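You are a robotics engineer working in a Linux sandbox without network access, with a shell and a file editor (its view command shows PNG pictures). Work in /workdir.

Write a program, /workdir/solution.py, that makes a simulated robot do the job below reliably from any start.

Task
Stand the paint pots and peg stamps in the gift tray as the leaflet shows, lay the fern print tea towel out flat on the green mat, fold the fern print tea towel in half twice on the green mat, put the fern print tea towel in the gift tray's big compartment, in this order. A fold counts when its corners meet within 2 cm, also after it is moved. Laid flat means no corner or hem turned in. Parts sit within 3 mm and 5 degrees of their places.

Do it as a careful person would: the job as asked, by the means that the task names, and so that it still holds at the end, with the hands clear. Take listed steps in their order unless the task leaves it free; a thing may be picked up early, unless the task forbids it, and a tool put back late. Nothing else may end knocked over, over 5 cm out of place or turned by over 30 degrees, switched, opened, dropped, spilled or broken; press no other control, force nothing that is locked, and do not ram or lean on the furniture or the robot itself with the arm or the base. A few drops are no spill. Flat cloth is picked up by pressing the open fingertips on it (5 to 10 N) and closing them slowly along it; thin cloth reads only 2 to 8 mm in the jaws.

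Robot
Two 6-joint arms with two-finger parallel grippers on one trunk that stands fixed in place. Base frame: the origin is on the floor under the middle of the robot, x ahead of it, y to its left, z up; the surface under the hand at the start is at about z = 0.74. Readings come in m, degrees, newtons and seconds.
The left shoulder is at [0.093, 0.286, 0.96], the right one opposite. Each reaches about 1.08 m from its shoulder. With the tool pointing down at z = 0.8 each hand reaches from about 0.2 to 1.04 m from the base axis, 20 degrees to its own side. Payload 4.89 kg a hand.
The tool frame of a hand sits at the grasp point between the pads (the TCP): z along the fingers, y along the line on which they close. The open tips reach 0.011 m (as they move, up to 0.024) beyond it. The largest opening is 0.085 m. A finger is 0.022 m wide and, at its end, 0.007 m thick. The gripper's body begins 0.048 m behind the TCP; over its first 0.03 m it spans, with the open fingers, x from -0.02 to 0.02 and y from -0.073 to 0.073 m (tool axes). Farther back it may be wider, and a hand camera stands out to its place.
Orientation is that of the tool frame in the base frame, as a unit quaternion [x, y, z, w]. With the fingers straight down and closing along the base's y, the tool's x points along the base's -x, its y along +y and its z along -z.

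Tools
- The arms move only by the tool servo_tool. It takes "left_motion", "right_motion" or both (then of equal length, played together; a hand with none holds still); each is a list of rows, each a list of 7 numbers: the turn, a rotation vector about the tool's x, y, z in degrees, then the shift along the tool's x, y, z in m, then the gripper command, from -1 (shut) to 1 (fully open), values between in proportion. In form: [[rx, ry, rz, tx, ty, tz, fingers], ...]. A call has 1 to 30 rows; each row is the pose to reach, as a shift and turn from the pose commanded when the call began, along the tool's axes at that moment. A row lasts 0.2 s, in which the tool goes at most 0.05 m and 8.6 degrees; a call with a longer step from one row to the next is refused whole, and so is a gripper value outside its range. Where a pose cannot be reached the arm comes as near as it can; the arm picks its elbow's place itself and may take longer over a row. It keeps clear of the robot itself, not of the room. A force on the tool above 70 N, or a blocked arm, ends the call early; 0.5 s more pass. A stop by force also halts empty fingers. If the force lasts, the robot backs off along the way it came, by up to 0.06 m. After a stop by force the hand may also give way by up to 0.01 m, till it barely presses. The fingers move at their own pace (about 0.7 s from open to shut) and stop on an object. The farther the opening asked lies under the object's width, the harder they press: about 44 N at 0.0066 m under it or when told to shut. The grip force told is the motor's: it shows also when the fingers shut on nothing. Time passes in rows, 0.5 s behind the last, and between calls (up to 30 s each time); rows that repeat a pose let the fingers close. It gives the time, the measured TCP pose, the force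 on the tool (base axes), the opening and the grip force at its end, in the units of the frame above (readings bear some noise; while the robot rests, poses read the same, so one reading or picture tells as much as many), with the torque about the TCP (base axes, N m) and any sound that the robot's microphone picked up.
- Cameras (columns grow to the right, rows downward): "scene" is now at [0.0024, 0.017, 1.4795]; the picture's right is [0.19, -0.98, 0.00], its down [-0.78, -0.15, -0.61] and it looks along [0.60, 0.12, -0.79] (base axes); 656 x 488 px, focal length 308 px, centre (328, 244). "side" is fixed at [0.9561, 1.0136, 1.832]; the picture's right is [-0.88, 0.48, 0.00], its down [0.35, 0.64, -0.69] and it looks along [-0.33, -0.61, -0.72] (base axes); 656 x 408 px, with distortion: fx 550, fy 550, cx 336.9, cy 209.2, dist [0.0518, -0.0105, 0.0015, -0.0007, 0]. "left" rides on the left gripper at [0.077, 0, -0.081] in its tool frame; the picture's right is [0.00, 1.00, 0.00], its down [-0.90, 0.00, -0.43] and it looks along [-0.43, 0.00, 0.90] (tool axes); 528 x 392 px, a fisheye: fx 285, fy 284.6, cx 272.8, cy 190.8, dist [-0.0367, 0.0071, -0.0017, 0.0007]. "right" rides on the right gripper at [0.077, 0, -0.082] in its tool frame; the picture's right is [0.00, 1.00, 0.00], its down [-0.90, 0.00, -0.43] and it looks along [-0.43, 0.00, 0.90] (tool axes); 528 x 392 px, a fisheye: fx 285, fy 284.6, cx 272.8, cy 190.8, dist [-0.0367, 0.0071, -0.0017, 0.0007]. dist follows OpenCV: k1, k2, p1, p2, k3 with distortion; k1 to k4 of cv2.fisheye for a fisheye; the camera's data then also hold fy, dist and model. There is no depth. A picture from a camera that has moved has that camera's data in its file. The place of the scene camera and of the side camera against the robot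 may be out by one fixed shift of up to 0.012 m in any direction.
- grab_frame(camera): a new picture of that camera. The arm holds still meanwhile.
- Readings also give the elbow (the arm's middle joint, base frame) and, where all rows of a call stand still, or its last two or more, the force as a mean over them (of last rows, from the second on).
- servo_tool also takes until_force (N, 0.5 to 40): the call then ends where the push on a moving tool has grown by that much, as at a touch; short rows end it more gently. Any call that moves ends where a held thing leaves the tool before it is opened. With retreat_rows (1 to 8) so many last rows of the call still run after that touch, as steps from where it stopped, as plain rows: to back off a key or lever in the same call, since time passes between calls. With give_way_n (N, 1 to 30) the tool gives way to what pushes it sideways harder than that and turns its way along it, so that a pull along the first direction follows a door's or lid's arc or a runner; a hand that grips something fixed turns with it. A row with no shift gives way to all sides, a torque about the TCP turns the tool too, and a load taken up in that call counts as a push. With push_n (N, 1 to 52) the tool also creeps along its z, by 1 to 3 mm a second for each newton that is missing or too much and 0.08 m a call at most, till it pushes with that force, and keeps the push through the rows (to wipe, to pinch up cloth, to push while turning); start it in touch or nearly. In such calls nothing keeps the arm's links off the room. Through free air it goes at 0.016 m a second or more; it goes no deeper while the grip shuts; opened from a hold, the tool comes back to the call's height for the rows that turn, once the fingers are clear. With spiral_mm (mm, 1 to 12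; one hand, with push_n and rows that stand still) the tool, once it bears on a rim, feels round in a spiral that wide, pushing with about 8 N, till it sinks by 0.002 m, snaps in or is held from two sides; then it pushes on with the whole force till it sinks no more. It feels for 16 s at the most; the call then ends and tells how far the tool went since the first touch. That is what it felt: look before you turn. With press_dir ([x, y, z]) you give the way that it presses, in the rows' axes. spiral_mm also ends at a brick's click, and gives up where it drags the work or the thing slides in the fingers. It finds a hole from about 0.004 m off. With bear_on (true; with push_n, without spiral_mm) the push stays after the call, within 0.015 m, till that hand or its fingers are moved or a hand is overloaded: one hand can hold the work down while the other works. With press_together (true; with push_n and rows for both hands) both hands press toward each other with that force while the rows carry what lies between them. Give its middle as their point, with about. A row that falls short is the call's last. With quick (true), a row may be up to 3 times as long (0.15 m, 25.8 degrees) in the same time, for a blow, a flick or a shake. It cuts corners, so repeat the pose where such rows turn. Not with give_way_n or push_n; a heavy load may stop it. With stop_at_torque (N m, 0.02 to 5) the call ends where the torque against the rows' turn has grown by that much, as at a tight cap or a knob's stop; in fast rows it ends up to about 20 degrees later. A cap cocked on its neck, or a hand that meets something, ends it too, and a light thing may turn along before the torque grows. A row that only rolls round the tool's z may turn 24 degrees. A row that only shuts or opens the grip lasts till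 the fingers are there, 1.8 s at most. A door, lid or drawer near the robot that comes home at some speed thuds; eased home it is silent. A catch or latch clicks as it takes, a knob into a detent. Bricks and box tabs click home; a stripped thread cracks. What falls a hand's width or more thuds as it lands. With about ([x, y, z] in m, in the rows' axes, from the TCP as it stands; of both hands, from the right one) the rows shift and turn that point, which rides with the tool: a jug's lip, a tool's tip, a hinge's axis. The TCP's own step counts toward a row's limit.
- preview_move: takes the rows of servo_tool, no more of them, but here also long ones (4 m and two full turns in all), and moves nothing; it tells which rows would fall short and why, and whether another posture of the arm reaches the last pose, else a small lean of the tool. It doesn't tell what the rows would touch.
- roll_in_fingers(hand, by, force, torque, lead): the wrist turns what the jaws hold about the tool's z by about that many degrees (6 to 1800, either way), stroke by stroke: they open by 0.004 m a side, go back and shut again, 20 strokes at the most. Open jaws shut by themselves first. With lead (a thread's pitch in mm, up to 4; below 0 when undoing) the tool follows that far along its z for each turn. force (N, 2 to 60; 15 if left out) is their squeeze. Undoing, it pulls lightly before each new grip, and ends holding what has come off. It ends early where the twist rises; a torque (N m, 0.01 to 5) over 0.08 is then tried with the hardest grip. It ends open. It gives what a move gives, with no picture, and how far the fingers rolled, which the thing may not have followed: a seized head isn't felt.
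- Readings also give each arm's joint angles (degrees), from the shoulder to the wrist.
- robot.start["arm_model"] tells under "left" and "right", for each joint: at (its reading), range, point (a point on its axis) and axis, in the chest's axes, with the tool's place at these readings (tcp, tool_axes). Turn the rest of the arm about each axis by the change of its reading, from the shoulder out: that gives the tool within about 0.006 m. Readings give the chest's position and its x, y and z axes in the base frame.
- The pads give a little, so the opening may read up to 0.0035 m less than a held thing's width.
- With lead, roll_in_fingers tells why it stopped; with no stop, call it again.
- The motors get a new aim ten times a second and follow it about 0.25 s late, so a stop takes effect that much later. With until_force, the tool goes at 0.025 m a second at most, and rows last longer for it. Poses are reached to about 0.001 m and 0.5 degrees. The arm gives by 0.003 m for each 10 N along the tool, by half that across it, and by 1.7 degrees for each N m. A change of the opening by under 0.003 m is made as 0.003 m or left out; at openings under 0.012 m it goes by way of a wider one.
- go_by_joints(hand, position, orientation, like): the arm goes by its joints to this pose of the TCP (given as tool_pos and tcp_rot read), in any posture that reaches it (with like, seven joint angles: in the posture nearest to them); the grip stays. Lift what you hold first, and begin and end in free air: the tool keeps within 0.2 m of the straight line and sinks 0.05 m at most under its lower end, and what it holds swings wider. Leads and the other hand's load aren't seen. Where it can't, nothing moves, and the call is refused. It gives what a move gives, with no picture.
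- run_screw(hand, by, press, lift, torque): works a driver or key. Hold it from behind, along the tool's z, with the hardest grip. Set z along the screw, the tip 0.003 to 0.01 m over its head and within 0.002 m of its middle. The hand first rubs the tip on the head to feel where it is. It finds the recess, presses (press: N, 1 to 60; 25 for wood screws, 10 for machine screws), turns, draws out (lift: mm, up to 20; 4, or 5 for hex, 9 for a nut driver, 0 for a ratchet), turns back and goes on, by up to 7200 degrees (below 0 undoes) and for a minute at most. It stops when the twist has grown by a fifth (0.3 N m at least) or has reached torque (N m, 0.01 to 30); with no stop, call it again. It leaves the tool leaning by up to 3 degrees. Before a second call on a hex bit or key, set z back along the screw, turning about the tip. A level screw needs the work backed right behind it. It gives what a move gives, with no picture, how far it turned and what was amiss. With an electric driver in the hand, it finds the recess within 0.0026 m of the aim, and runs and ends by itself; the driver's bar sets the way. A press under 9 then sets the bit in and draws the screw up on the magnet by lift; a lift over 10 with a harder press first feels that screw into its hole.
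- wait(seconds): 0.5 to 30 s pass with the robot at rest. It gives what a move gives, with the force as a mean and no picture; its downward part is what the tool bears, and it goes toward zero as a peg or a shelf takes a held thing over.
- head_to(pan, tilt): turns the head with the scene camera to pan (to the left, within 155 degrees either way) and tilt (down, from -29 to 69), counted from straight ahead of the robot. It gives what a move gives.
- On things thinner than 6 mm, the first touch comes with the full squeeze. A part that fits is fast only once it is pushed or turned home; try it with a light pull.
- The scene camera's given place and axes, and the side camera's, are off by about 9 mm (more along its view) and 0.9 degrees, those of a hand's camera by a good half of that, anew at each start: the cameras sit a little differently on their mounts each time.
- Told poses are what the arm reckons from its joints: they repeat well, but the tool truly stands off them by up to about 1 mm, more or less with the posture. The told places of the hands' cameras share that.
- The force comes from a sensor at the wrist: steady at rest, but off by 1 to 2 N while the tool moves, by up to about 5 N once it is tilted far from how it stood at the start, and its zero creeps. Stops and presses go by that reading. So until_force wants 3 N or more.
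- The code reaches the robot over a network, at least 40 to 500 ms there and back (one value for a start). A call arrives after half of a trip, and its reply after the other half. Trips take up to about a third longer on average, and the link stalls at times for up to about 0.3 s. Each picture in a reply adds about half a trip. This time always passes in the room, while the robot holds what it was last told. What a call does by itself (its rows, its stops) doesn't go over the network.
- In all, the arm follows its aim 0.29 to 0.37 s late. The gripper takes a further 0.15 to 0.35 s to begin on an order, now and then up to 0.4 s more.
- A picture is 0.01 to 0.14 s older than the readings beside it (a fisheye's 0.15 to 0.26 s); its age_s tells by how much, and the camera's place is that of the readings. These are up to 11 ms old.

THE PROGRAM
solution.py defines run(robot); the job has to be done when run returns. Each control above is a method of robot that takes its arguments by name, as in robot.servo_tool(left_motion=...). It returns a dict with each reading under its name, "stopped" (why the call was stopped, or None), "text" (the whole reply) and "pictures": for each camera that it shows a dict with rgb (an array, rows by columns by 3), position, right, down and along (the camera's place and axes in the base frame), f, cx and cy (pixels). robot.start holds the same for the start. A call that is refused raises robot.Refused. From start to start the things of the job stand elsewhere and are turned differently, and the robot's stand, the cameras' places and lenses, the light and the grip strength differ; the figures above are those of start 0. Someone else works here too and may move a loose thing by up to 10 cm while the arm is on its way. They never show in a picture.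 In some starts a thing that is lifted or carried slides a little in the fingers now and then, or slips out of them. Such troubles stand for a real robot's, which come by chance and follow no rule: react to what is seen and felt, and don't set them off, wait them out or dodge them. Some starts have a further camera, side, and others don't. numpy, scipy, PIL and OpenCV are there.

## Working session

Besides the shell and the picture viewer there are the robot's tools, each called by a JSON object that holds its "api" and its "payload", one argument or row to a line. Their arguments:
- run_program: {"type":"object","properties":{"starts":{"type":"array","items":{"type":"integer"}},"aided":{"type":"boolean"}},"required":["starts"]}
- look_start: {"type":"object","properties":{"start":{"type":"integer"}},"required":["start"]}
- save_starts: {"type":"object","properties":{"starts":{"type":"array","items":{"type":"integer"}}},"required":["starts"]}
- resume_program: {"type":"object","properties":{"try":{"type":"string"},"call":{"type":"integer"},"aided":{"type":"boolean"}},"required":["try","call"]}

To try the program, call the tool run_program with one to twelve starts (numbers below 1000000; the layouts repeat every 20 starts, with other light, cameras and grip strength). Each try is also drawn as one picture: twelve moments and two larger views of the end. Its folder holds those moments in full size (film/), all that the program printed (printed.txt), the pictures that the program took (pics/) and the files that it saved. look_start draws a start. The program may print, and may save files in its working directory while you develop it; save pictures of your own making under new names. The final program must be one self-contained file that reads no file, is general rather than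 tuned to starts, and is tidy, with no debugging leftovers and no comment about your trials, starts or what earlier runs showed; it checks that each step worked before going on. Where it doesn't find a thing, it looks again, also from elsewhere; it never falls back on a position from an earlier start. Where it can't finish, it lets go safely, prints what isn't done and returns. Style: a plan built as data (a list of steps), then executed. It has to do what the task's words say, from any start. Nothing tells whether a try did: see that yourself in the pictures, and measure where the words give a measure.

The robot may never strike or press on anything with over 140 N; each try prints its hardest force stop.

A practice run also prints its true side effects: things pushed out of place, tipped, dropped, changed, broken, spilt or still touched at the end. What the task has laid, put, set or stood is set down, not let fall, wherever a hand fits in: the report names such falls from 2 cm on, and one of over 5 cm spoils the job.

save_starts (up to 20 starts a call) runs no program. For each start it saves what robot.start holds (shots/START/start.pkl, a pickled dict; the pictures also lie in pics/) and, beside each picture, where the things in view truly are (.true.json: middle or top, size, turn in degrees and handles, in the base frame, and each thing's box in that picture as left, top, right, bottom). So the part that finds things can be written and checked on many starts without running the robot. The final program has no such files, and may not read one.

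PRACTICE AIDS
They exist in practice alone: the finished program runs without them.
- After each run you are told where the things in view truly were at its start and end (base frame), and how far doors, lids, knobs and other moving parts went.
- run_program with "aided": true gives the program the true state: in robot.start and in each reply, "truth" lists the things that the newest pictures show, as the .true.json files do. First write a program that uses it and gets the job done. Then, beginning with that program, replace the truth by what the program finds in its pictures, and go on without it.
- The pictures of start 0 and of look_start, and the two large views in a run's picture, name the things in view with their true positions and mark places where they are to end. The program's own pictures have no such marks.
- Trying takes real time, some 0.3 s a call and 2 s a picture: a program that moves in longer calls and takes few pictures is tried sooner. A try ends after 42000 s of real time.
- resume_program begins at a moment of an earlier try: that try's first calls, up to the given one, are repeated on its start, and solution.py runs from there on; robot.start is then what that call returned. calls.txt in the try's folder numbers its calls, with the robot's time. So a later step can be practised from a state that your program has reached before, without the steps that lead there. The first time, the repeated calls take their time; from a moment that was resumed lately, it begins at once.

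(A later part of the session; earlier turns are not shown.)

```bash
cd /workdir; ls; cat final.sh; cat build.sh; wc -l src/*; cat src/l_fold.py
```

```text
__pycache__
build.sh
dev
exp
final.sh
pics
runs
shots
solution.py
src
start0
#!/bin/bash
cd /workdir; cat src/[a-x]_*.py > solution.py; python -m py_compile solution.py && python dev/names.py solution.py && python dev/unbound.py solution.py && wc -l solution.py
#!/bin/bash
# usage: build.sh exp/file.py  (dev build)
cd /workdir; cat src/[a-x]_*.py src/z_dev.py src/z_dev2.py $1 > solution.py; python -m py_compile solution.py && python dev/names.py solution.py && python dev/unbound.py solution.py && wc -l solution.py
    88 src/a_head.py
    72 src/b_camera.py
    85 src/base0.py
   169 src/c_rig.py
   151 src/d_mat.py
   211 src/e_parts.py
    89 src/f_tray.py
    95 src/g_bench.py
   399 src/h_pack.py
   198 src/i_towel.py
   362 src/j_cloth.py
   238 src/k_spread.py
   157 src/l_fold.py
    50 src/m_plan.py
    57 src/z_dev.py
    99 src/z_dev2.py
  2520 total
# ---------------------------------------------------------------- folding the towel and putting it in the tray

DEEP = 0.029  # the overhang of the twice folded towel's open end, where the fingers have to reach four layers
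REFOLD = 1000  # seconds that are allowed for spreading and folding the towel once more


def fits(outline, width, length):
    """Whether an outline is a rectangle whose sides lie within the (least, most) of a width and a length."""
    least, most = np.array([width, width, length, length]).T
    return bool((least < outline.sides()).all() and (outline.sides() < most).all() and outline.gaps().max() < 0.02)


def is_strip(outline):
    ends = side_lengths([outline.corner_near(point).tip for point in outline.frame()])[:2]
    return fits(outline, (0.126, 0.158), (0.41, 0.452)) and ends.max() < 0.162


def is_quarter(outline):
    return fits(outline, (0.128, 0.165), (0.186, 0.231))


def is_neat(outline):
    """Whether a fold is evenly wide and fills its corners."""
    return outline.sides()[1] - outline.sides()[0] < 0.0115 and outline.gaps().max() < 0.0115


def is_stowed(points):
    """Whether the towel's points, in the tray's axes, fill a quarter's rectangle inside the big compartment."""
    if len(points) < 100 or (np.abs(points - COMPARTMENT) > COMPARTMENT_HALF + 0.01).any(1).mean() > 0.005:
        return False
    width, length = sorted(cv2.minAreaRect(points.astype(np.float32))[1])
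    return 0.128 < width < 0.178 and 0.195 < length < 0.242 and cv2.contourArea(cv2.convexHull(points.astype(np.float32))) > 0.88 * width * length


class Folder:
    """Folds by pinching up both ends of the middle line and drawing the hanging halves onto the mat together."""

    def __init__(self, cloth):
        self.cloth, self.rig, self.bench = cloth, cloth.rig, cloth.bench

    def aside(self):
        """How far to the left on the mat the strip lies, where both arms reach its ends."""
        centre = self.bench.mat.centre
        return min(np.interp(centre[0], [0.68, 0.78], [0.0, 0.08]) - centre[1], 0.14)

    def accepts(self, shape, outline):
        """Whether an outline has a shape; while there is time to fold the towel anew, it has to be neat as well."""
        return shape(outline) and (is_neat(outline) or not self.bench.has_time(REFOLD))

    def inspect(self, shape, nearer=NEARER):
        if not self.accepts(shape, self.cloth.look(nearer)):
            raise Trouble("the corners of the fold don't meet")

    def overhang(self):
        """How far the towel's near side stands out over the table's edge."""
        return (self.cloth.edge()[0] - self.cloth.side(180)[0]) @ direction(self.bench.mat.yaw)

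    def to_edge(self, overhang):
        """Slides the towel till its near side stands out about that far over the table's edge, unless it does so already."""
        cloth, ahead = self.cloth, direction(self.bench.mat.yaw)
        if abs(self.overhang() - overhang) > 0.012:
            (near, outward), inset = cloth.side(180), max(overhang, self.overhang()) + 0.016
            grip = Grip(near - inset * outward, left_of(outward), -outward, centred=True, span=0.075)
            cloth.slide({"left": grip}, (cloth.edge(self.aside())[0] + (inset - overhang) * ahead, 0.0))
            cloth.look(NEARER)

    def first(self):
        """Brings the long hems together, and lays the strip lengthwise with its near end out over the table's edge."""
        cloth, mat, span = self.cloth, self.bench.mat, 0.07
        (left, outward), (right, _) = cloth.side(90), cloth.side(-90)
        cloth.pinch({hand: Grip(end - 0.016 * SIDE[hand] * outward, left_of(outward), -SIDE[hand] * outward, True, heading(outward), span)
                     for hand, end in zip(HANDS, (left, right) + 0.004 * left_of(outward))})
        spread, depth, edge = cloth.spread(), (SHORT - span) / 2, -mat.half[0] - MARGIN
        cloth.swing(cloth.middle(), 0.03)
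        cloth.stretch(spread + 0.025)
        cloth.swing(cloth.middle(), depth + 0.04, rest=2)
        cloth.swing(mat.point([edge - 0.04, 0.0]), depth + 0.04, wrap(mat.yaw + 90 - heading(cloth.bar())))
        cloth.swing(mat.point([edge - 0.04, 0.0]), 0.025, rest=2)
        cloth.swing(mat.point([edge + depth + 0.055, 0.0]), 0.018, step=0.015)
        ahead, aside = edge + LONG / 2, self.aside() - 0.055
        lean = np.interp(mat.centre[0], [0.68, 0.76], [12.5, 0.0]) * direction(mat.yaw + 90)
        cloth.swing(mat.point([edge + depth + 0.08, 0.0]), depth + 0.045, step=0.015)
        cloth.swing(mat.point([ahead, aside + 0.177]), depth + 0.045, -90, lean=lean, rest=2)
        for to_go, height in ((0.175, depth + 0.02), (0.08, depth - 0.014), (0.022, 0.036), (0.004, 0.018)):
            cloth.swing(mat.point([ahead, aside + to_go]), height, lean=lean, step=0.015)
        cloth.swing(mat.point([ahead - OVERHANG, aside]), 0.014, lean=0.6 * lean + 17 * direction(mat.yaw + 90), step=0.008)
        cloth.release(*HANDS, opening=0.026)
        self.inspect(is_strip)

    def far_end_shift(self, far, way, drawn):
        """How far the strip's far end lies off the place it was drawn to, as both hands see it."""
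        shifts = [self.cloth.outline.shift(self.rig.picture(hand), far + SIDE[hand] * SHORT / 5 * left_of(way), self.bench.mat, drawn, 0.04)
                  for hand in HANDS]
        return np.mean([shift for shift in shifts if shift is not None] or [np.zeros(2)], axis=0)

    def second(self):
        """Takes the strip's near end, draws the strip in and lays that end on the far one."""
        cloth, mat = self.cloth, self.bench.mat
        self.to_edge(OVERHANG)
        (far, onward), (left, outward), (right, inward) = cloth.side(0), cloth.side(90), cloth.side(-90)
        way, edge = left_of(unit(inward - 3 * outward)), cloth.edge()
        spots = {"left": crossing((left - 0.016 * outward, way), edge), "right": crossing((right - 0.014 * inward, way), edge)}
        cloth.clasp(spots, direction(mat.yaw), OVERHANG)
        skew = wrap(heading(way) + 90 - heading(cloth.bar()))
        reach = (far + SHORT / 8 * left_of(onward) - cloth.middle()[:2]) @ way
        drawn = (np.clip(0.8 - mat.centre[0], 0.05, 0.11) - mat.local(far)[0]) * way
        start, half = cloth.middle()[:2] + drawn, reach - LONG / 2 - 0.011
        cloth.swing(start, 0.012, lean=25 * way, step=0.015)
        for along, height, lean in ((0.5, 0.48, 15), (1.0, 0.82, 0)):
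            cloth.swing(start + along * half * way, 0.018 + height * half, skew / 2, lean=lean * way, step=0.02, rest=1)
        shift = self.far_end_shift(far, way, drawn)
        askew = np.degrees(shift @ left_of(way) / LONG)
        for along, height, lean in ((1.6, 0.44, -15), (1.95, 0.14, -25), (2.06, 0.0, -30)):
            spot = start + along * half * way + min(along - 0.8, 1) * shift
            cloth.swing(spot, 0.018 + height * half, (skew + askew) / 3, lean=lean * way, step=0.02)
        cloth.release(*HANDS, opening=0.03)
        self.inspect(is_quarter, 0.0)

    def turn_round(self):
        """Turns the folded towel round on the mat, and slides its open end out over the table's edge."""
        cloth, mat, outward = self.cloth, self.bench.mat, self.cloth.side(180)[1]
        middle, length = cloth.outline.frame().mean(0), cloth.outline.sides()[2:].mean()
        aside, half_turn = np.clip(mat.local(middle)[1], -0.08, 0.08), wrap(mat.yaw + 180 - heading(outward)) - 180
        pivot, goal = mat.point([-0.085, aside]), mat.point([length / 2 - DEEP - mat.half[0] - MARGIN, aside])
        grip = Grip(middle, outward, left_of(outward), centred=True, yaw=90.0, span=0.075)
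        cloth.slide({"left": grip}, (pivot, 0.0), (pivot, half_turn / 2), (pivot, half_turn / 2), (goal, 0.0))

    def way_in(self):
        """The way along the big compartment in which the towel is drawn in, and how the fingers lean back toward it."""
        tray = self.bench.tray
        onward = direction(90 + wrap(tray.yaw - 90, 180))
        for way, angle in ((onward, 35), (onward, 28), (onward, 20), (-onward, 35)):
            axes = leaning(-angle * way) @ tool(heading(-way) + 90)
            if self.rig.room("left", at(tray.point(COMPARTMENT) + 0.125 * way, TABLE + 0.1), axes) > 12:
                return way, -angle * way
        return onward, UPRIGHT

    def stow(self):
        """Clamps the open end, which keeps the corners together, and draws the towel over the rim into the big compartment."""
        cloth, mat, tray = self.cloth, self.bench.mat, self.bench.tray
        (way, lean), ahead, depth = self.way_in(), direction(mat.yaw), LONG / 2 - DEEP + 0.005
        rim = tray.point(COMPARTMENT) - tray.half[0] * way
        self.inspect(is_quarter)
        self.to_edge(DEEP - 0.004)
        cloth.clasp({"left": crossing(cloth.side(180), cloth.edge()) - 0.01 * left_of(ahead)}, ahead, DEEP, closer=0.005, dip=0.036)
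        cloth.swing(cloth.middle()[:2] + 0.3 * depth * ahead, 0.5 * depth, lean=-10 * ahead, step=0.02)
        cloth.swing(cloth.middle()[:2] + 0.3 * depth * ahead, depth + 0.07, lean=-12 * ahead, step=0.02)
        cloth.swing(rim - 0.15 * way, depth + 0.07, heading(-way) - mat.yaw, lean=8 * way, rest=3)
        for along, height in ((-0.145, depth + 0.005), (-0.04, depth - 0.035), (0.04, 0.08), (0.13, 0.055)):
            cloth.swing(rim + along * way, height, lean=8 * way, step=0.015)
        cloth.swing(rim + 0.18 * way, 0.03, step=0.015)
        cloth.swing(tray.point(COMPARTMENT) + (depth - LONG / 4 - 0.006) * way, 0.021, lean=lean, step=0.012)
        cloth.release("left", opening=0.024)
        if not is_stowed(tray.local(cloth.look_at_tray()[0])):
            raise Trouble("the towel doesn't lie neatly in the big compartment")
```

```bash
cd /workdir; cat src/m_plan.py; cat dev/t_mock3.py; ls runs | tail -15
```

```text
# ---------------------------------------------------------------- the plan

SETBACKS = 10  # how many failed steps are made good before the robot gives up

Step = collections.namedtuple("Step", "what action needs", defaults=[None])  # needs tests the towel's outline


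def make_plan(bench, cloth):
    packer, spreader, folder = Packer(bench), Spreader(cloth), Folder(cloth)
    strip, quarter = (functools.partial(folder.accepts, shape) for shape in (is_strip, is_quarter))
    return [
        Step("find the mat and the tray", bench.get_bearings),
        *(Step(f"stand the {name} in its hole", functools.partial(packer.pack, name)) for name in HOLES),
        Step("check that every part sits in its hole", packer.review),
        Step("lay the towel out flat on the mat", spreader.spread),
        Step("fold the towel in half", folder.first, spreader.is_flat),
        Step("fold the towel in half again", folder.second, strip),
        Step("turn the towel's open end to the table's edge", folder.turn_round, quarter),
        Step("find the tray again", packer.review, quarter),
        Step("put the towel in the big compartment", folder.stow, quarter),
        Step("take the hands away", bench.stand_back)]


def recover(plan, index, bench, cloth):
    """Lets go after a failed step, and gives the latest step up to it for which the towel is fit."""
    outline = None
    with contextlib.suppress(Trouble):
        cloth.put_down()
        bench.let_go()
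        outline = cloth.look(NEARER) if plan[index].needs else None
    while plan[index].needs and not (outline and plan[index].needs(outline)):
        index -= 1
    return index


def run(robot):
    bench = Bench(robot)
    cloth = Cloth(bench)
    plan, index, setbacks = make_plan(bench, cloth), 0, 0
    while index < len(plan):
        try:
            plan[index].action()
            print(f"Done at {bench.rig.reading['t']:.0f} s: {plan[index].what}.")
            index += 1
        except Trouble as trouble:
            print(f"Couldn't {plan[index].what}: {trouble}.")
            index, setbacks = recover(plan, index, bench, cloth), setbacks + 1
            if setbacks > SETBACKS or not bench.has_time():
                break
    print("Not done: " + "; ".join(step.what for step in plan[index:]) + "." if plan[index:] else "The job is done.")
exec(open('dev/t_mock2.py').read().split("for c in cases")[0].replace("s.low[h] = min(", "s.log = getattr(s, 'log', {}); s.log[len(s.calls)] = min(s.log.get(len(s.calls), 99), round(s.rig.room(h, p, a.as_matrix()))); s.low[h] = min("))
import copy
c0 = cases('085_start119')[0]; m0 = Mat(*json.load(open('runs/085_start119/o01.json'))['mat'], TABLE)
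def layout(n):
    T = {}
    for f in glob.glob(f'shots/{n}/**/*.true.json', recursive=True):
        j = json.load(open(f)); T.update({t['name']: t for t in (j['things'] if isinstance(j, dict) else j)})
    m = T['green mat']; return Mat((m.get('centre') or m.get('top'))[:2], 0, [0.19, 0.26], TABLE), Tray(T['gift tray']['centre'][:2], T['gift tray']['yaw'])
def try_stow(mat, tray):
    m, b = make(mat, every=True); b.tray = tray; cl = Cloth(b); f = Folder(cl); o = copy.copy(c0['quarter'])
    o.points = o.points - o.frame().mean(0) + mat.point([0.11 - DEEP - 0.23, np.clip(f.aside(), -0.08, 0.08)]); cl.outline = o; cl.look = lambda *a: o
    def end(): raise Trouble('end')
    cl.look_at_tray = end; b.rig.go('left', (at(mat.point([0.05, -0.06]), TABLE + 0.32), tool(0, -22))); m.log = {}
    try: f.stow()
    except Trouble as e: assert str(e) == 'end', e
    w = f.way_in(); return f"way {heading(w[0]):.0f} lean {np.linalg.norm(w[1]):.0f} {list(m.log.values())}"
if __name__ == '__main__':
    for n in range(20):
        mat, tray = layout(n); print(n, mat.centre * 1000, tray.point(COMPARTMENT) * 1000, round(tray.yaw), try_stow(mat, tray))
087_start157
087_start161
087_start163
088_start180
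088_start182
088_start183
088_start185
088_start186
088_start188
088_start191
088_start193
088_start194
088_start195
088_start197
088_start199
```

```bash
cd /workdir; cat src/j_cloth.py; cat src/z_dev.py | head -60
```

```text
# ---------------------------------------------------------------- handling cloth

SPAN = 0.04  # the opening from which the fingers gather cloth
PRESS = 9.0  # newtons, with which they bear on it
INSET = 0.011  # from a hem to the middle of the fingertips
BRINK = 0.006  # from a corner to the inner face of the finger that is set on it
CAMERA = np.array([0.077, 0.0, -0.081])  # in the tool's frame
EMPTY = 0.0008  # shut fingers that read less hold no cloth
OVERHANG = 0.024  # how far a hem is laid out over the table's edge, to be taken by its faces
NEARER = 0.07  # how much nearer than usual a look has to reach to see that hem
UPRIGHT = np.zeros(2)


class Grip:
    """A pinch: the fingers meet at spot, both moving or only the one that goes along."""

    def __init__(self, spot, along, inward, centred=False, yaw=0.0, span=SPAN):
        self.spot, self.along, self.inward = np.array(spot), unit(along), unit(inward)
        self.centred, self.yaw, self.span = centred, yaw, span
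        self.bulk = 0.0  # the way in which the towel leaves the fingers, counted from their yaw

    @classmethod
    def at_corner(cls, tip, along, inward):
        """A pinch along a hem, which holds the very corner."""
        return cls(tip + (SPAN + BRINK) * along + INSET * inward, along, inward)

    @classmethod
    def across_corner(cls, corner):
        """A pinch whose ridge runs toward the corner's tip, and so leaves no flap."""
        depth = np.clip(0.03 / np.tan(np.radians(corner.angle / 2)), 0.034, 0.06)
        return cls(corner.tip + depth * corner.inward, left_of(corner.inward), corner.inward, centred=True)

    @property
    def start(self):
        """Where the middle between the open fingers is."""
        return self.spot - self.along * self.span / 2 * (not self.centred)


class Cloth:
    """Looks at the towel, pinches it, lifts it and lays it down."""

    def __init__(self, bench):
        self.bench, self.rig = bench, bench.rig
        self.held = {}  # the grip of each hand that holds the towel
        self.outward = {}
        self.outline = None

    def look(self, nearer=0.0):
        """The towel's outline, from three places above the mat; the view reaches that much nearer to the robot."""
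        rig, mat, pictures = self.rig, self.bench.mat, []
        hand = "right" if "left" in self.held else "left"
        if not self.held:
            self.bench.park(OTHER[hand])
        rig.rise(hand, CRUISE)
        for ahead, aside in ((0.04, 0.18), (-0.18, 0.1), (0.0, -0.02 if self.held else -0.06)):
            for back in np.arange(0, 0.2, 0.02):
                axes = tool(0, np.degrees(np.arctan2(back - ahead - nearer, 0.4)) - 12)
                place = at(mat.point([ahead - back, SIDE[hand] * aside]), TABLE + 0.4) - axes @ CAMERA
                if rig.room(hand, place, axes) > 6:
                    break
            rig.go(hand, (place, axes, WIDE), rest=1)
            pictures.append(rig.picture(hand))
        self.outline = Outline(pictures, mat, nearer)
        return self.outline

    def side(self, angle):
        """The middle and the outward normal of the towel's side that faces most nearly that way on the mat."""
        frame, way = self.outline.frame(), direction(self.bench.mat.yaw + angle)
        sides = [((first + last) / 2, left_of(unit(first - last))) for first, last in zip(frame, np.roll(frame, -1, 0))]
        return max(sides, key=lambda side: side[1] @ way)

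    def edge(self, aside=0.0):
        """A point of the table's front edge, and its direction."""
        mat = self.bench.mat
        return mat.point([-mat.half[0] - MARGIN, aside]), direction(mat.yaw + 90)

    def look_at_tray(self):
        bench = self.bench
        return towel_at_tray(bench.look("left", bench.tray.point(COMPARTMENT), 0.3), bench.tray, bench.mat)

    def find(self):
        """The towel's outline; if too little of it is on the mat, it is first fetched from in or beside the tray."""
        with contextlib.suppress(Trouble):
            if self.look().area > 0.1 * LONG * SHORT:
                return self.outline
        tray, (points, depths) = self.bench.tray, self.look_at_tray()
        local = tray.local(points)
        free = (np.abs(local - COMPARTMENT) < COMPARTMENT_HALF - 0.04).all(1) | (np.abs(local) > tray.half + 0.04).any(1)
        if (depths[free] > 0.012).any():
            grip = Grip(points[np.argmax(depths * free)], direction(tray.yaw), direction(tray.yaw + 90), centred=True)
            axes = self.stance("left", grip)
            if axes is None or self.bench.travel("left", self.touching(grip.spot, axes, SPAN) + 0.09 * UP, axes, SPAN):
                raise Trouble("a hand doesn't get to the towel")
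            grip.yaw = yaw_of(axes)
            self.gather({"left": grip})
            self.put_down()
        return self.look()

    def stance(self, hand, grip):
        """Tool axes for a pinch, as upright and as near the grip's yaw as the arm allows; None if out of reach."""
        yaw = grip.yaw + wrap(heading(grip.along) + 90 - grip.yaw, 180)
        for pitch in (0, 8, -8, 16, -16, 24, -24):
            for axes in (tool(yaw, pitch), tool(wrap(yaw + 180), pitch)):
                rooms = (self.rig.room(hand, self.touching(spot, axes, 0.0) + lift * UP, axes)
                         for spot, lift in ((grip.start, 0.09), (grip.spot, 0.0)))
                if abs(yaw_of(axes)) < max(135, abs(grip.yaw) + 10) and all(room > 4 for room in rooms):
                    return axes
        return None

    def aloft(self, hand, tips, yaw, lean=UPRIGHT):
        """The pose with the fingertips at a place, leaning as told or as nearly so as the arm allows."""
        choices = []
        for slant in sorted(range(-36, 61, 6), key=abs):
            axes = leaning([slant, 0]) @ leaning(lean) @ tool(yaw)
            place = tips - tip_reach(0.0) * axes[:, 2]
            choices.append((self.rig.room(hand, place, axes), place, axes))
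            if choices[-1][0] > 12:
                break
        return max(choices, key=lambda choice: choice[0])[1:]

    def tips(self, hand):
        place, axes = self.rig.aim[hand]
        return place + tip_reach(0.0) * axes[:, 2]

    def touching(self, spot, axes, opening):
        """Where the TCP is with the fingertips on the table at a spot."""
        return at(spot, TABLE + 0.011 * abs(axes[2, 0])) - tip_reach(opening) * axes[:, 2]

    def approach(self, hand, grip, axes):
        """Brings the open fingers over a grip, and corrects the grip by a close look."""
        rig = self.rig
        if axes is None or rig.go(hand, (self.touching(grip.start, axes, SPAN) + 0.09 * UP, axes, grip.span), rest=1):
            raise Trouble("a hand doesn't get to the towel")
        shift = self.outline.shift(rig.picture(hand), grip.start, self.bench.mat)
        if shift is None:
            raise Trouble("the towel isn't where it was")
        grip.spot, grip.yaw = grip.spot + shift, yaw_of(axes)
        grip.bulk = heading(grip.inward + grip.along * (not grip.centred)) - grip.yaw

    def pinch(self, grips):
        for hand in sorted(grips, key=lambda h: -self.rig.aim[h][0][2]):
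            self.approach(hand, grips[hand], self.stance(hand, grips[hand]))
        self.gather(grips)

    def press(self, grips, force):
        """Sets the open fingertips of one hand or both on the cloth under them."""
        rig = self.rig
        places = {h: self.touching(grip.start, rig.aim[h][1], grip.span) for h, grip in grips.items()}
        if rig.move(**{h: (place + 0.02 * UP,) for h, place in places.items()}):
            raise Trouble("a hand doesn't get to the towel")
        rig.move(step=0.005, options={"until_force": 5}, **{h: (place + 0.003 * UP,) for h, place in places.items()})
        rig.move(rest=1, options={"push_n": force}, **{h: (None,) for h in grips})

    def gather(self, grips):
        """Presses the fingertips on the cloth and closes them along it."""
        rig = self.rig
        self.press(grips, PRESS)
        tracks = {}
        for hand, grip in grips.items():
            poses = []
            for share in (0.25, 0.5, 0.75, 1.0):
                poses += [(None, None, grip.span * (1 - share))]
                poses += [(rig.aim[hand][0] + at(share * (grip.spot - grip.start), 0.0),)] * (not grip.centred)
            tracks[hand] = rig.track(hand, poses + [(None,)])
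            self.outward[hand] = -np.sign(grip.along @ rig.aim[hand][1][:2, 1])
        rig.play(tracks, push_n=PRESS)
        if any(rig.width(hand) < EMPTY for hand in grips):
            self.release(*grips)
            raise Trouble("the fingers didn't get hold of the towel")
        self.held.update(grips)

    def iron(self, grips):
        """Draws a hem out by its corners; then the inner fingers hold them down while the outer ones stroke them flat."""
        rig, tracks = self.rig, {}
        for hand, grip in sorted(grips.items()):
            self.approach(hand, grip, leaning(-1.5 * grip.inward) @ self.stance(hand, grip))
        self.press(grips, PRESS)
        pull = -0.011 * sum(grip.inward for grip in grips.values())
        for hand, grip in grips.items():
            drawn = rig.aim[hand][0] + at(pull - 0.009 * grip.inward, 0.0)
            stroke = [(drawn + at((grip.span - opening) / 2 * grip.inward, tip_reach(opening) - tip_reach(grip.span)), None, opening)
                      for opening in np.linspace(grip.span, 0.08, 15)]
            tracks[hand] = rig.track(hand, stroke, step=0.006)
        rig.play(tracks, push_n=PRESS)
        self.release(*grips, opening=0.08)

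    def slide(self, grips, *legs):
        """Presses the open fingertips on all layers and slides them; each leg gives the grips' spots a goal each, and a twist."""
        rig, stopped = self.rig, None
        for hand, grip in grips.items():
            self.approach(hand, grip, self.stance(hand, grip))
        self.press(grips, 5.0)
        offsets = {hand: rig.aim[hand][0][:2] - grip.spot for hand, grip in grips.items()}
        for *goals, twist in legs:
            poses = {hand: (at(goal + offsets[hand], rig.aim[hand][0][2]), turn("z", twist) @ rig.aim[hand][1])
                     for hand, goal in zip(grips, goals)}
            stopped = stopped or rig.move(step=0.008, rows=1 + abs(twist) // 4.5, rest=1, options={"push_n": 5.0}, **poses)
        self.release(*grips, opening=max(grip.span for grip in grips.values()))
        self.check(stopped)

    def clasp(self, spots, way, overhang, closer=0.0, dip=0.03, lean=38):
        """Takes the end that stands out over the table's edge by its faces: the lower fingers swing it up, then the upper ones shut."""
        rig, grips, tracks = self.rig, {}, {}
        arc = [np.maximum(overhang * direction(angle) - (overhang - 0.005) * direction(90 - lean) - [closer, 0], [0.004, -dip])
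               for angle in (-30, 0, 25, 45)]
        for hand, spot in spots.items():
            grip = grips[hand] = Grip(spot, way, way, True, heading(way) + (90 if len(spots) == 1 else -90 * SIDE[hand]))
            axes = leaning(lean * way) @ tool(grip.yaw)
            under = -axes[:, 1] * np.sign(axes[2, 1])

            def jaw(out, height, opening=WIDE):
                """The pose with the lower pad's tip that far outside the edge, and that high."""
                return at(spot - out * way, TABLE + height) - under * opening / 2 - tip_reach(opening) * axes[:, 2], axes, opening

            while rig.room(hand, *jaw(overhang + 0.011, 0.1)[:2]) < 7 and distance(spot, grip.spot) < 0.05:
                spot = spot - 0.01 * SIDE[hand] * left_of(way)
            if rig.go(hand, jaw(overhang + 0.006, 0.1)):
                raise Trouble("a hand doesn't get to the towel")
            poses = [jaw(overhang + 0.011, -dip), *(jaw(*tip) for tip in arc)]
            for wider, opening in ((WIDE, 0.068), (0.068, 0.05), (0.05, 0.03), (0.03, 0.012), (0.012, 0.0)):
                poses += [jaw(*arc[-1], wider)[:2] + (opening,), jaw(*arc[-1], max(opening, 0.003))[:2] + (opening,)]
            tracks[hand] = rig.track(hand, poses, step=0.02) + poses[-1:] * 2
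        self.held.update(grips)
        self.check(rig.play(tracks))

    def check(self, stopped):
        """Makes sure that a move went through with the cloth still in the fingers."""
        if any(self.rig.width(hand) < EMPTY for hand in self.held):
            raise Trouble("the towel isn't in the fingers")
        if stopped:
            raise Trouble("a hand didn't get there with the towel")

    def release(self, *hands, opening=SPAN):
        """Opens the fingers and lifts them off."""
        rig = self.rig
        rig.move(rest=1, **{h: (None, None, opening) for h in hands})
        clear = {h: (rig.aim[h][0] - 0.07 * rig.aim[h][1][:, 2],) for h in hands}
        if rig.move(step=0.025, **clear):
            rig.move(step=0.025, **clear)
        self.held = {h: grip for h, grip in self.held.items() if h not in hands}

    def smooth_out(self):
        """Lets go by undoing the pinch: the loose end is swept under the outer finger, which draws the ridge flat."""
        rig, tracks = self.rig, {}
        for hand in (h for h, grip in self.held.items() if not grip.centred):
            axes, spot = rig.aim[hand][1], self.tips(hand)[:2]
            way = self.outward[hand] * unit(axes[:2, 1])

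            def pose(out, lift, opening=0.0):
                return (self.touching(spot + out * way, axes, opening) + lift * UP,)

            poses = [pose(0, 0.02), pose(-0.006, 0.011), pose(-0.012, 0.005), pose(-0.014, 0.001), pose(-0.014, 0.001), pose(0, 0.001)]
            for opening in np.linspace(0, SPAN, 5)[1:]:
                poses += [pose(opening / 2, 0.001, opening), (None, None, opening)]
            tracks[hand] = rig.track(hand, poses)
        if tracks:
            rig.play(tracks)
        self.release(*self.held)

    def trail(self, hand):
        """Lets the towel hang from one hand, and draws it out along the mat toward that hand's side."""
        rig, mat, side, grip = self.rig, self.bench.mat, SIDE[hand], self.held[hand]
        self.bench.park(OTHER[hand])
        yaw = wrap(-90 * side - grip.bulk)
        yaw = yaw if abs(yaw) < 120 else wrap(yaw + 180)
        ahead = min(0.0, 0.72 - mat.centre[0])
        top, *way_down = (self.aloft(hand, at(mat.point([ahead, aside * side]), TABLE + height), yaw)
                          for aside, height in ((-0.15, 0.535), (-0.12, 0.49), (0.05, 0.32), (0.25, 0.12), (0.3, 0.09)))
        halfway = self.aloft(hand, at((self.tips(hand) + top[0]) / 2, TABLE + 0.33), (yaw + grip.yaw) / 2)
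        grip.yaw = yaw
        self.check(rig.go(hand, halfway, top, step=0.035, rest=4))
        self.check(rig.go(hand, *way_down, step=0.03))

    def middle(self):
        return np.mean([self.tips(h) for h in self.held], axis=0)

    def bar(self):
        """From the right hand's fingertips to the left one's."""
        return (self.tips("left") - self.tips("right"))[:2]

    def spread(self):
        return float(np.linalg.norm(self.bar()))

    def swing(self, middle, height, angle=0.0, scale=1.0, lean=UPRIGHT, step=0.03, rest=0):
        """Moves the hands that hold the cloth like the ends of a bar, which turns by an angle and grows by a scale."""
        hands, centre, goal = sorted(self.held), self.middle(), at(middle, TABLE + height)

        def tips(hand, share):
            arm = (self.tips(hand) - centre) * [1 + share * (scale - 1), 1 + share * (scale - 1), 1 - share]
            return centre + share * (goal - centre) + turn("z", share * angle) @ arm

        first = {h: self.rig.aim[h][1] for h in hands}
        for grip in self.held.values():
            limit = max(150, abs(grip.yaw))
            grip.yaw = np.clip(grip.yaw + angle, -limit, limit)
        last = {h: self.aloft(h, tips(h, 1.0), self.held[h].yaw, lean)[1] for h in hands}
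        turning = max(10 * Rotation.from_matrix(first[h].T @ between(first[h], last[h], 0.1)).magnitude() for h in hands)
        longest = max(distance(tips(h, 0.0), tips(h, 0.1)) for h in hands) * 10
        rows = int(max(longest / step, turning / 0.12)) + 1
        tracks = {h: [] for h in hands}
        for hand in hands:
            for share in np.r_[np.linspace(0, 1, rows + 1)[1:], [1.0] * rest]:
                axes = between(first[hand], last[hand], share)
                tracks[hand].append((tips(hand, share) - tip_reach(0.0) * axes[:, 2], axes, 0.0))
        self.check(self.rig.play(tracks))

    def stretch(self, longest):
        """Draws the hands apart till the cloth between them is taut, or they are that far apart."""
        rig = self.rig
        way, slack = unit(self.tips("left") - self.tips("right")), longest - self.spread()
        if slack > 0.004 and rig.move(step=0.0025, options={"until_force": 3.5},
                                      **{h: (rig.aim[h][0] + SIDE[h] * way * slack / 2,) for h in HANDS}):
            rig.move(**{h: (rig.aim[h][0] - SIDE[h] * way * 0.002,) for h in HANDS})
        self.check(None)

    def hoist(self, longest=0.49):
        """Hangs the towel between both hands, taut, over the middle of the mat; gives how far apart they are."""
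        mat = self.bench.mat
        near = mat.point([min(0.0, 0.72 - mat.centre[0]), 0.0])
        self.swing((self.middle()[:2] + near) / 2, 0.17, scale=0.96)
        self.swing(near, LONG + 0.01, wrap(mat.yaw + 90 - heading(self.bar())), rest=2)
        self.stretch(longest)
        return self.spread()

    def lay_out(self, away, depth, end, floor=0.0):
        """Lays down what hangs that deep so that it trails: away from the robot (1) over the table's edge, or toward it (-1)."""
        mat = self.bench.mat
        if away > 0:
            drag = end[0] + mat.half[0] + MARGIN + 0.025 - depth
            course = (drag, -0.03), (drag + 0.075, 0.065), (0.03, 0.06)
        else:
            drag = min(mat.half[0] - 0.025 - end[0] - depth, 0.09)
            course = (drag, -0.025), (0.01 + drag / 2, 0.015), (0.015, 0.06)
        for k, (to_drag, laid) in enumerate(course):
            spot = mat.point([end[0] - away * (depth - laid + to_drag), end[1]])
            self.swing(spot, floor + depth - laid, step=0.02 if k else 0.03, rest=0 if k else 3)
        self.swing(mat.point(end), floor + 0.022, step=0.02, rest=1)

    def free_empty_hands(self):
        for hand in [h for h in self.held if self.rig.width(h) < EMPTY]:
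            self.release(hand)

    def put_down(self):
        """Lowers what the hands still hold onto the mat and lets go."""
        rig, mat = self.rig, self.bench.mat
        self.free_empty_hands()
        if len(self.held) == 1:
            hand = next(iter(self.held))
            self.bench.park(OTHER[hand])
            tips = self.tips(hand)
            spot = mat.point(np.clip(mat.local(tips), [-0.03, -0.1], [0.03, 0.1]))
            high = max(tips[2], TABLE + 0.4 * (distance(spot, tips[:2]) > 0.15))
            way = at(tips, high), at(spot, high), at(spot, TABLE + 0.04)
            rig.go(hand, *(self.aloft(hand, place, self.held[hand].yaw) for place in way), step=0.03)
        elif self.held:
            shift = at(mat.centre - self.middle()[:2], 0.0)
            rig.move(step=0.03, **{h: (rig.aim[h][0] + shift,) for h in HANDS})
            rig.move(step=0.03, **{h: (rig.aim[h][0] + (TABLE + 0.04 - self.tips(h)[2]) * UP,) for h in HANDS})
        if self.held:
            self.release(*self.held)


# ======== development hooks
import json as _json, time as _time, pickle as _pickle
np.set_printoptions(precision=1, suppress=True, linewidth=200)
_log = open('log.txt', 'w')
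TRUTH = {}
_state = dict(n=0, calls=0, t0=_time.time())
def log(*a):
    print(f"[{_state.get('t', 0):6.1f} c{_state['calls']}]", *a, file=_log, flush=True)
class Spy:
    def __init__(self, robot):
        self._r = robot; self.start = robot.start; self.Refused = robot.Refused; self.note(robot.start)
    def note(self, rep):
        tr = rep.get('truth') or []
        for t in (tr['things'] if isinstance(tr, dict) else tr): TRUTH[t['name']] = t
        if 't' in rep: _state['t'] = rep['t']
    def __getattr__(self, name):
        f = getattr(self._r, name)
        def call(**k):
            if _state.get('t', 0) > _state.get('cap', 1400): raise RuntimeError('CAPPED')
            rep = f(**k); _state['calls'] += 1; self.note(rep); self.last = rep
            if rep.get('stopped') or 'spiral_mm' in k or 'ound' in rep.get('text', ''):
                hands = [h for h in HANDS if h + '_motion' in k]
                log('   stop:', str(rep.get('stopped')).split('; the commanded')[0].replace('the force on the tool changed by as much as was asked', 'touch')[:300], [l for l in rep['text'].split('\n') if 'ound' in l or 'spiral' in l or 'felt' in l][:2] if not rep.get('stopped') else '',
                    *[(np.round(rep[h + '_tool_pos'], 4).tolist(), rep[h + '_wrist_force'], rep[h + '_grip_width']) for h in hands])
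            return rep
        return call
_picture = Rig.picture
def _spy_picture(self, hand):
    p = _picture(self, hand); d = self.robot.last['pictures'][hand]
    _state['n'] += 1; name = f"p{_state['n']:03d}_{hand}"; p.name = name
    cv2.imwrite(name + '.png', p.rgb[..., ::-1])
    j = {k: (v.tolist() if hasattr(v, 'tolist') else v) for k, v in d.items() if k != 'rgb'}
    j.update(tcp=self.pose(hand)[0].tolist(), tcp_axes=self.pose(hand)[1].tolist(), width=self.width(hand), mount=self.mount[hand].tolist(), balance=self.balance[hand].tolist(), truth=TRUTH)
    _json.dump(j, open(name + '.json', 'w')); log('   pic', name)
    return p
Rig.picture = _spy_picture
def true_of(name):
    for n, t in TRUTH.items():
        if n.split()[0] == name.split()[0] and n.split()[-1] == name.split()[-1]: return t
def show(v):
    if isinstance(v, Part):
        t = true_of(v.name); e = f" err {(v.centre - t['centre']) * 1000} tilt {t['tilt']}" if t else ''
        return f"<{v.name} {'L%d' % heading(v.axis) if v.lying else 'S' if v.axis[2] > 0 else 'UPSIDE'} {np.round(v.centre * 1000)}{e}>"
    if isinstance(v, Picture): return getattr(v, 'name', 'pic')
    if isinstance(v, np.ndarray): return str(v * 1000) if v.ndim == 1 and v.size < 7 else f'arr{v.shape}'
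    if isinstance(v, (list, tuple)): return '(' + ', '.join(show(x) for x in v[:8]) + ')'
    if isinstance(v, float): return f'{v:.4g}'
    return str(v)[:100] if isinstance(v, (str, int, bool, np.bool_, type(None), dict)) else type(v).__name__
def trace(cls, *names):
    for n in names:
        def wrapper(self, *a, _f=getattr(cls, n), _n=n, **k):
            log(_n, show(a))
            try: r = _f(self, *a, **k)
            except Trouble as e: log(_n, 'TROUBLE', e); raise
            if r is not None: log('  ', _n, '->', show(r))
            return r
        setattr(cls, n, wrapper)
```

```bash
cd /workdir; cat src/c_rig.py; cat runs/088_start193/printed.txt; sed -n 795,815p runs/088_start193/calls.txt | cut -c1-300; cat runs/088_start191/printed.txt; ls runs/088_start191 runs/088_start191/film
```

```text
# ---------------------------------------------------------------- the robot

class Arm:
    """Kinematics of one arm, to tell beforehand which poses it reaches."""

    def __init__(self, model, chest):
        self.chest = np.array(chest, float)
        self.moving = [i for i, axis in enumerate(model["axis"]) if np.any(axis)]
        self.zero = np.array(model["at"], float)[self.moving]
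        self.limits = np.array(model["range"], float)[self.moving]
        self.points = np.array(model["point"], float)[self.moving]
        self.axes = np.array([unit(model["axis"][i]) for i in self.moving])
        self.tcp = np.array(model["tcp"], float)
        self.tool_axes = Rotation.from_matrix(np.array(model["tool_axes"], float).T).as_matrix()

    def forward(self, angles):
        turns = Rotation.from_rotvec(self.axes * (angles - self.zero)[:, None], degrees=True).as_matrix()
        axes, shift, joints, lines = np.eye(3), self.chest, [], []
        for point, axis, step in zip(self.points, self.axes, turns):
            joints.append(axes @ point + shift)
            lines.append(axes @ axis)
            axes = axes @ step
            shift = joints[-1] - axes @ point
        return axes @ self.tcp + shift, axes @ self.tool_axes, np.array(joints), np.array(lines)

    def solve(self, place, axes, seed):
        """Joint angles for a pose in the posture of seed, or None."""
        angles = np.array(seed, float)
        for _ in range(60):
            tcp, tool_axes, joints, lines = self.forward(angles)
            error = np.r_[place - tcp, 0.3 * Rotation.from_matrix(axes @ tool_axes.T).as_rotvec()]
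            if np.linalg.norm(error) < 3e-4:
                return angles
            jacobian = np.r_[np.cross(lines, tcp - joints).T, 0.3 * lines.T]
            step = np.degrees(np.linalg.solve(jacobian.T @ jacobian + 1e-4 * np.eye(6), jacobian.T @ error))
            angles += step * min(1.0, 20 / np.abs(step).max())
        return None

    def room(self, angles):
        """Degrees left before a joint's end, a stretched elbow or a straight wrist."""
        if angles is None:
            return -90.0
        ends = np.minimum(angles - self.limits[:, 0], self.limits[:, 1] - angles).min()
        return float(min(ends, angles[2] - 12, angles[4] - 15, 165 - angles[4]))


class Rig:
    """Moves the hands to poses in the base frame and takes pictures."""

    def __init__(self, robot):
        self.robot = robot
        self.reading = robot.start
        self.arms = {h: Arm(robot.start["arm_model"][h], robot.start["chest position"]) for h in HANDS}
        self.aim = {h: self.pose(h) for h in HANDS}
        self.opening = {h: WIDE for h in HANDS}
        self.mount = {h: np.zeros(6) for h in HANDS}
        self.balance = {h: np.ones(3) for h in HANDS}
        self.wall = None  # a point of the plane that the wrists must not cross, and its normal

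    def pose(self, hand):
        return (np.array(self.reading[hand + "_tool_pos"], float),
                Rotation.from_quat(self.reading[hand + "_tcp_rot"]).as_matrix())

    def width(self, hand):
        return self.reading[hand + "_grip_width"]

    def torque(self, hand, lever):
        """The torque on the tool about a point that lies by lever from the TCP."""
        return np.array(self.reading[hand + "_wrist_torque"]) - np.cross(lever, self.reading[hand + "_wrist_force"])

    def wall_gap(self, hand, place, axes):
        """How far the wrist stays from the wall with the hand at a pose, where that is near."""
        arm, near = self.arms[hand], self.wall is not None and (place - self.wall[0]) @ self.wall[1] < 0.25
        angles = arm.solve(place, axes, arm.zero) if near else None
        return np.inf if angles is None else (arm.forward(angles)[2][3] - self.wall[0]) @ self.wall[1]

    def off_wall(self, hand, place, axes):
        """The pose, shifted as far as the wrist needs to pass the wall."""
        lack = 0.008 - self.wall_gap(hand, place, axes)
        return place + lack * self.wall[1] if lack > 0 else place, axes

    def room(self, hand, place, axes):
        """The arm's room at a pose, in degrees; 3 mm from the wall count as one."""
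        arm, place = self.arms[hand], np.asarray(place, float)
        return min(arm.room(arm.solve(place, axes, arm.zero)), self.wall_gap(hand, place, axes) / 0.003)

    def picture(self, hand):
        picture = Picture(self.robot.grab_frame(camera=hand)["pictures"][hand], self.mount[hand], self.balance[hand])
        picture.hide_gripper(*self.pose(hand), self.width(hand))
        return picture

    def play(self, tracks, **options):
        """Sends each hand through its list of (place, axes, opening); gives why it stopped, or None."""
        length = max(len(track) for track in tracks.values())
        tracks = {h: track + track[-1:] * (length - len(track)) for h, track in tracks.items()}
        for first in range(0, length, 30):
            motions = {}
            for hand, track in tracks.items():
                origin, frame = self.aim[hand]
                motions[hand + "_motion"] = [
                    np.r_[Rotation.from_matrix(frame.T @ axes).as_rotvec(degrees=True), frame.T @ (place - origin),
                          np.clip(2 * opening / WIDE - 1, -1, 1)].tolist()
                    for place, axes, opening in track[first:first + 30]]
            try:
                self.reading = self.robot.servo_tool(**motions, **options)
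            except self.robot.Refused as refusal:
                raise Trouble(f"a move was refused ({refusal})") from refusal
            stopped = self.reading["stopped"]
            for hand, track in tracks.items():
                place, axes, self.opening[hand] = track[first:first + 30][-1]
                if not stopped and "push_n" not in options and distance(self.pose(hand)[0], place) > 0.012:
                    stopped = "fell short"
            for hand, track in tracks.items():
                self.follow(hand, *track[first:first + 30][-1][:2], bool(stopped or "push_n" in options))
            if stopped:
                return stopped
        return None

    def follow(self, hand, place, axes, cut_short):
        """Keeps the record of the commanded pose, from which rows count, in line with the readings."""
        now, now_axes = self.pose(hand)
        twist = Rotation.from_matrix(axes.T @ now_axes).as_rotvec()
        twist_share = 1.0 if np.linalg.norm(twist) > np.radians(1.2) else 0.0 if cut_short else 0.25
        share = 1.0 if cut_short or distance(now, place) > 0.002 else 0.25
        self.aim[hand] = (place + share * (now - place), axes @ Rotation.from_rotvec(twist_share * twist).as_matrix())

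    def track(self, hand, poses, step=0.045, rows=1):
        """Rows along straight legs through (place, axes, opening) poses; None keeps a value."""
        (place, axes), opening, track = self.aim[hand], self.opening[hand], []
        for pose in poses:
            pose = tuple(pose) + (None,) * (3 - len(pose))
            goal = place if pose[0] is None else np.asarray(pose[0], float)
            goal_axes = axes if pose[1] is None else pose[1]
            opening = opening if pose[2] is None else pose[2]
            angle = 10 * Rotation.from_matrix(axes.T @ between(axes, goal_axes, 0.1)).magnitude()
            count = int(max(rows, np.ceil(distance(goal, place) / step), np.ceil(angle / 0.135)))
            track += [(*self.off_wall(hand, place + (goal - place) * k / count, between(axes, goal_axes, k / count)), opening)
                      for k in range(1, count + 1)]
            place, axes = goal, goal_axes
        return track

    def go(self, hand, *poses, step=0.045, rest=0, **options):
        """Moves one hand through the poses and rests for some rows."""
        track = self.track(hand, poses, step)
        return self.play({hand: track + track[-1:] * rest}, **options)

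    def poise(self, hand, place):
        """Moves a hand to a place, and makes up for what the readings show it to be off."""
        for _ in range(3):
            stopped = self.go(hand, (place,), step=0.02, rest=2)
            if stopped or distance(self.pose(hand)[0][:2], place[:2]) < 0.0004:
                return stopped
            self.aim[hand] = self.pose(hand)[0], self.aim[hand][1]
        return None

    def grip(self, hand, opening):
        return self.go(hand, (None, None, opening))

    def rise(self, hand, z, **options):
        place = self.aim[hand][0]
        return self.go(hand, (at(place, z),), **options) if place[2] < z - 0.001 else None

    def move(self, step=0.045, rows=1, rest=0, options=None, **goals):
        """Moves the hands together, each to a (place, axes, opening), and rests for some rows."""
        rows = max(len(self.track(h, [goal], step, rows)) for h, goal in goals.items())
        tracks = {h: self.track(h, [goal], step, rows) for h, goal in goals.items()}
        return self.play({h: t + t[-1:] * rest for h, t in tracks.items()}, **(options or {}))


Done at 14 s: find the mat and the tray.
Done at 78 s: stand the teal pot in its hole.
Done at 128 s: stand the yellow pot in its hole.
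Done at 204 s: stand the pink pot in its hole.
Done at 260 s: stand the blue pot in its hole.
Done at 314 s: stand the green stamp in its hole.
Done at 370 s: stand the red stamp in its hole.
Done at 420 s: stand the black stamp in its hole.
Done at 422 s: check that every part sits in its hole.
the towel isn't in the fingers; looking again
the fingers didn't get hold of the towel; looking again
Done at 1001 s: lay the towel out flat on the mat.
Couldn't fold the towel in half: the corners of the fold don't meet.
the towel isn't where it was; looking again
Done at 1471 s: lay the towel out flat on the mat.
Done at 1538 s: fold the towel in half.
Done at 1584 s: fold the towel in half again.
Done at 1611 s: turn the towel's open end to the table's edge.
Done at 1615 s: find the tray again.
Couldn't put the towel in the big compartment: a hand didn't get there with the towel.
Done at 2227 s: lay the towel out flat on the mat.
Done at 2293 s: fold the towel in half.
Done at 2352 s: fold the towel in half again.
Done at 2380 s: turn the towel's open end to the table's edge.
Done at 2383 s: find the tray again.
Couldn't put the towel in the big compartment: a hand didn't get there with the towel.
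Couldn't lay the towel out flat on the mat: the towel doesn't lie flat.
Not done: lay the towel out flat on the mat; fold the towel in half; fold the towel in half again; turn the towel's open end to the table's edge; find the tray again; put the towel in the big compartment; take the hands away.
795 1615.2 s grab_frame
796 1618.1 s servo_tool
797 1618.3 s grab_frame
798 1620.5 s servo_tool
799 1620.7 s grab_frame
800 1622.8 s servo_tool
801 1623.0 s grab_frame
802 1627.1 s servo_tool
803 1635.9 s servo_tool
804 1638.1 s servo_tool
805 1640.8 s servo_tool
806 1646.8 s servo_tool
807 1653.6 s servo_tool
808 1655.0 s servo_tool
809 1656.8 s servo_tool
810 1658.2 s servo_tool
811 1659.7 s servo_tool
812 1660.7 s servo_tool
813 1662.1 s servo_tool
814 1665.5 s servo_tool
815 1665.7 s grab_frame
Done at 13 s: find the mat and the tray.
Done at 79 s: stand the teal pot in its hole.
Done at 139 s: stand the yellow pot in its hole.
Done at 207 s: stand the pink pot in its hole.
Done at 257 s: stand the blue pot in its hole.
Done at 325 s: stand the green stamp in its hole.
Done at 381 s: stand the red stamp in its hole.
Done at 451 s: stand the black stamp in its hole.
Done at 454 s: check that every part sits in its hole.
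the towel isn't in the fingers; looking again
the fingers didn't get hold of the towel; looking again
Done at 1254 s: lay the towel out flat on the mat.
Done at 1316 s: fold the towel in half.
Done at 1363 s: fold the towel in half again.
Done at 1388 s: turn the towel's open end to the table's edge.
Done at 1395 s: find the tray again.
Done at 1442 s: put the towel in the big compartment.
Done at 1443 s: take the hands away.
The job is done.
runs/088_start191:
calls.txt
film
film.png
pics
printed.txt
solution.py

runs/088_start191/film:
00_0s.png
01_41s.png
02_97s.png
03_144s.png
04_234s.png
05_324s.png
06_507s.png
07_696s.png
08_864s.png
09_1011s.png
10_1248s.png
11_1443s.png
```

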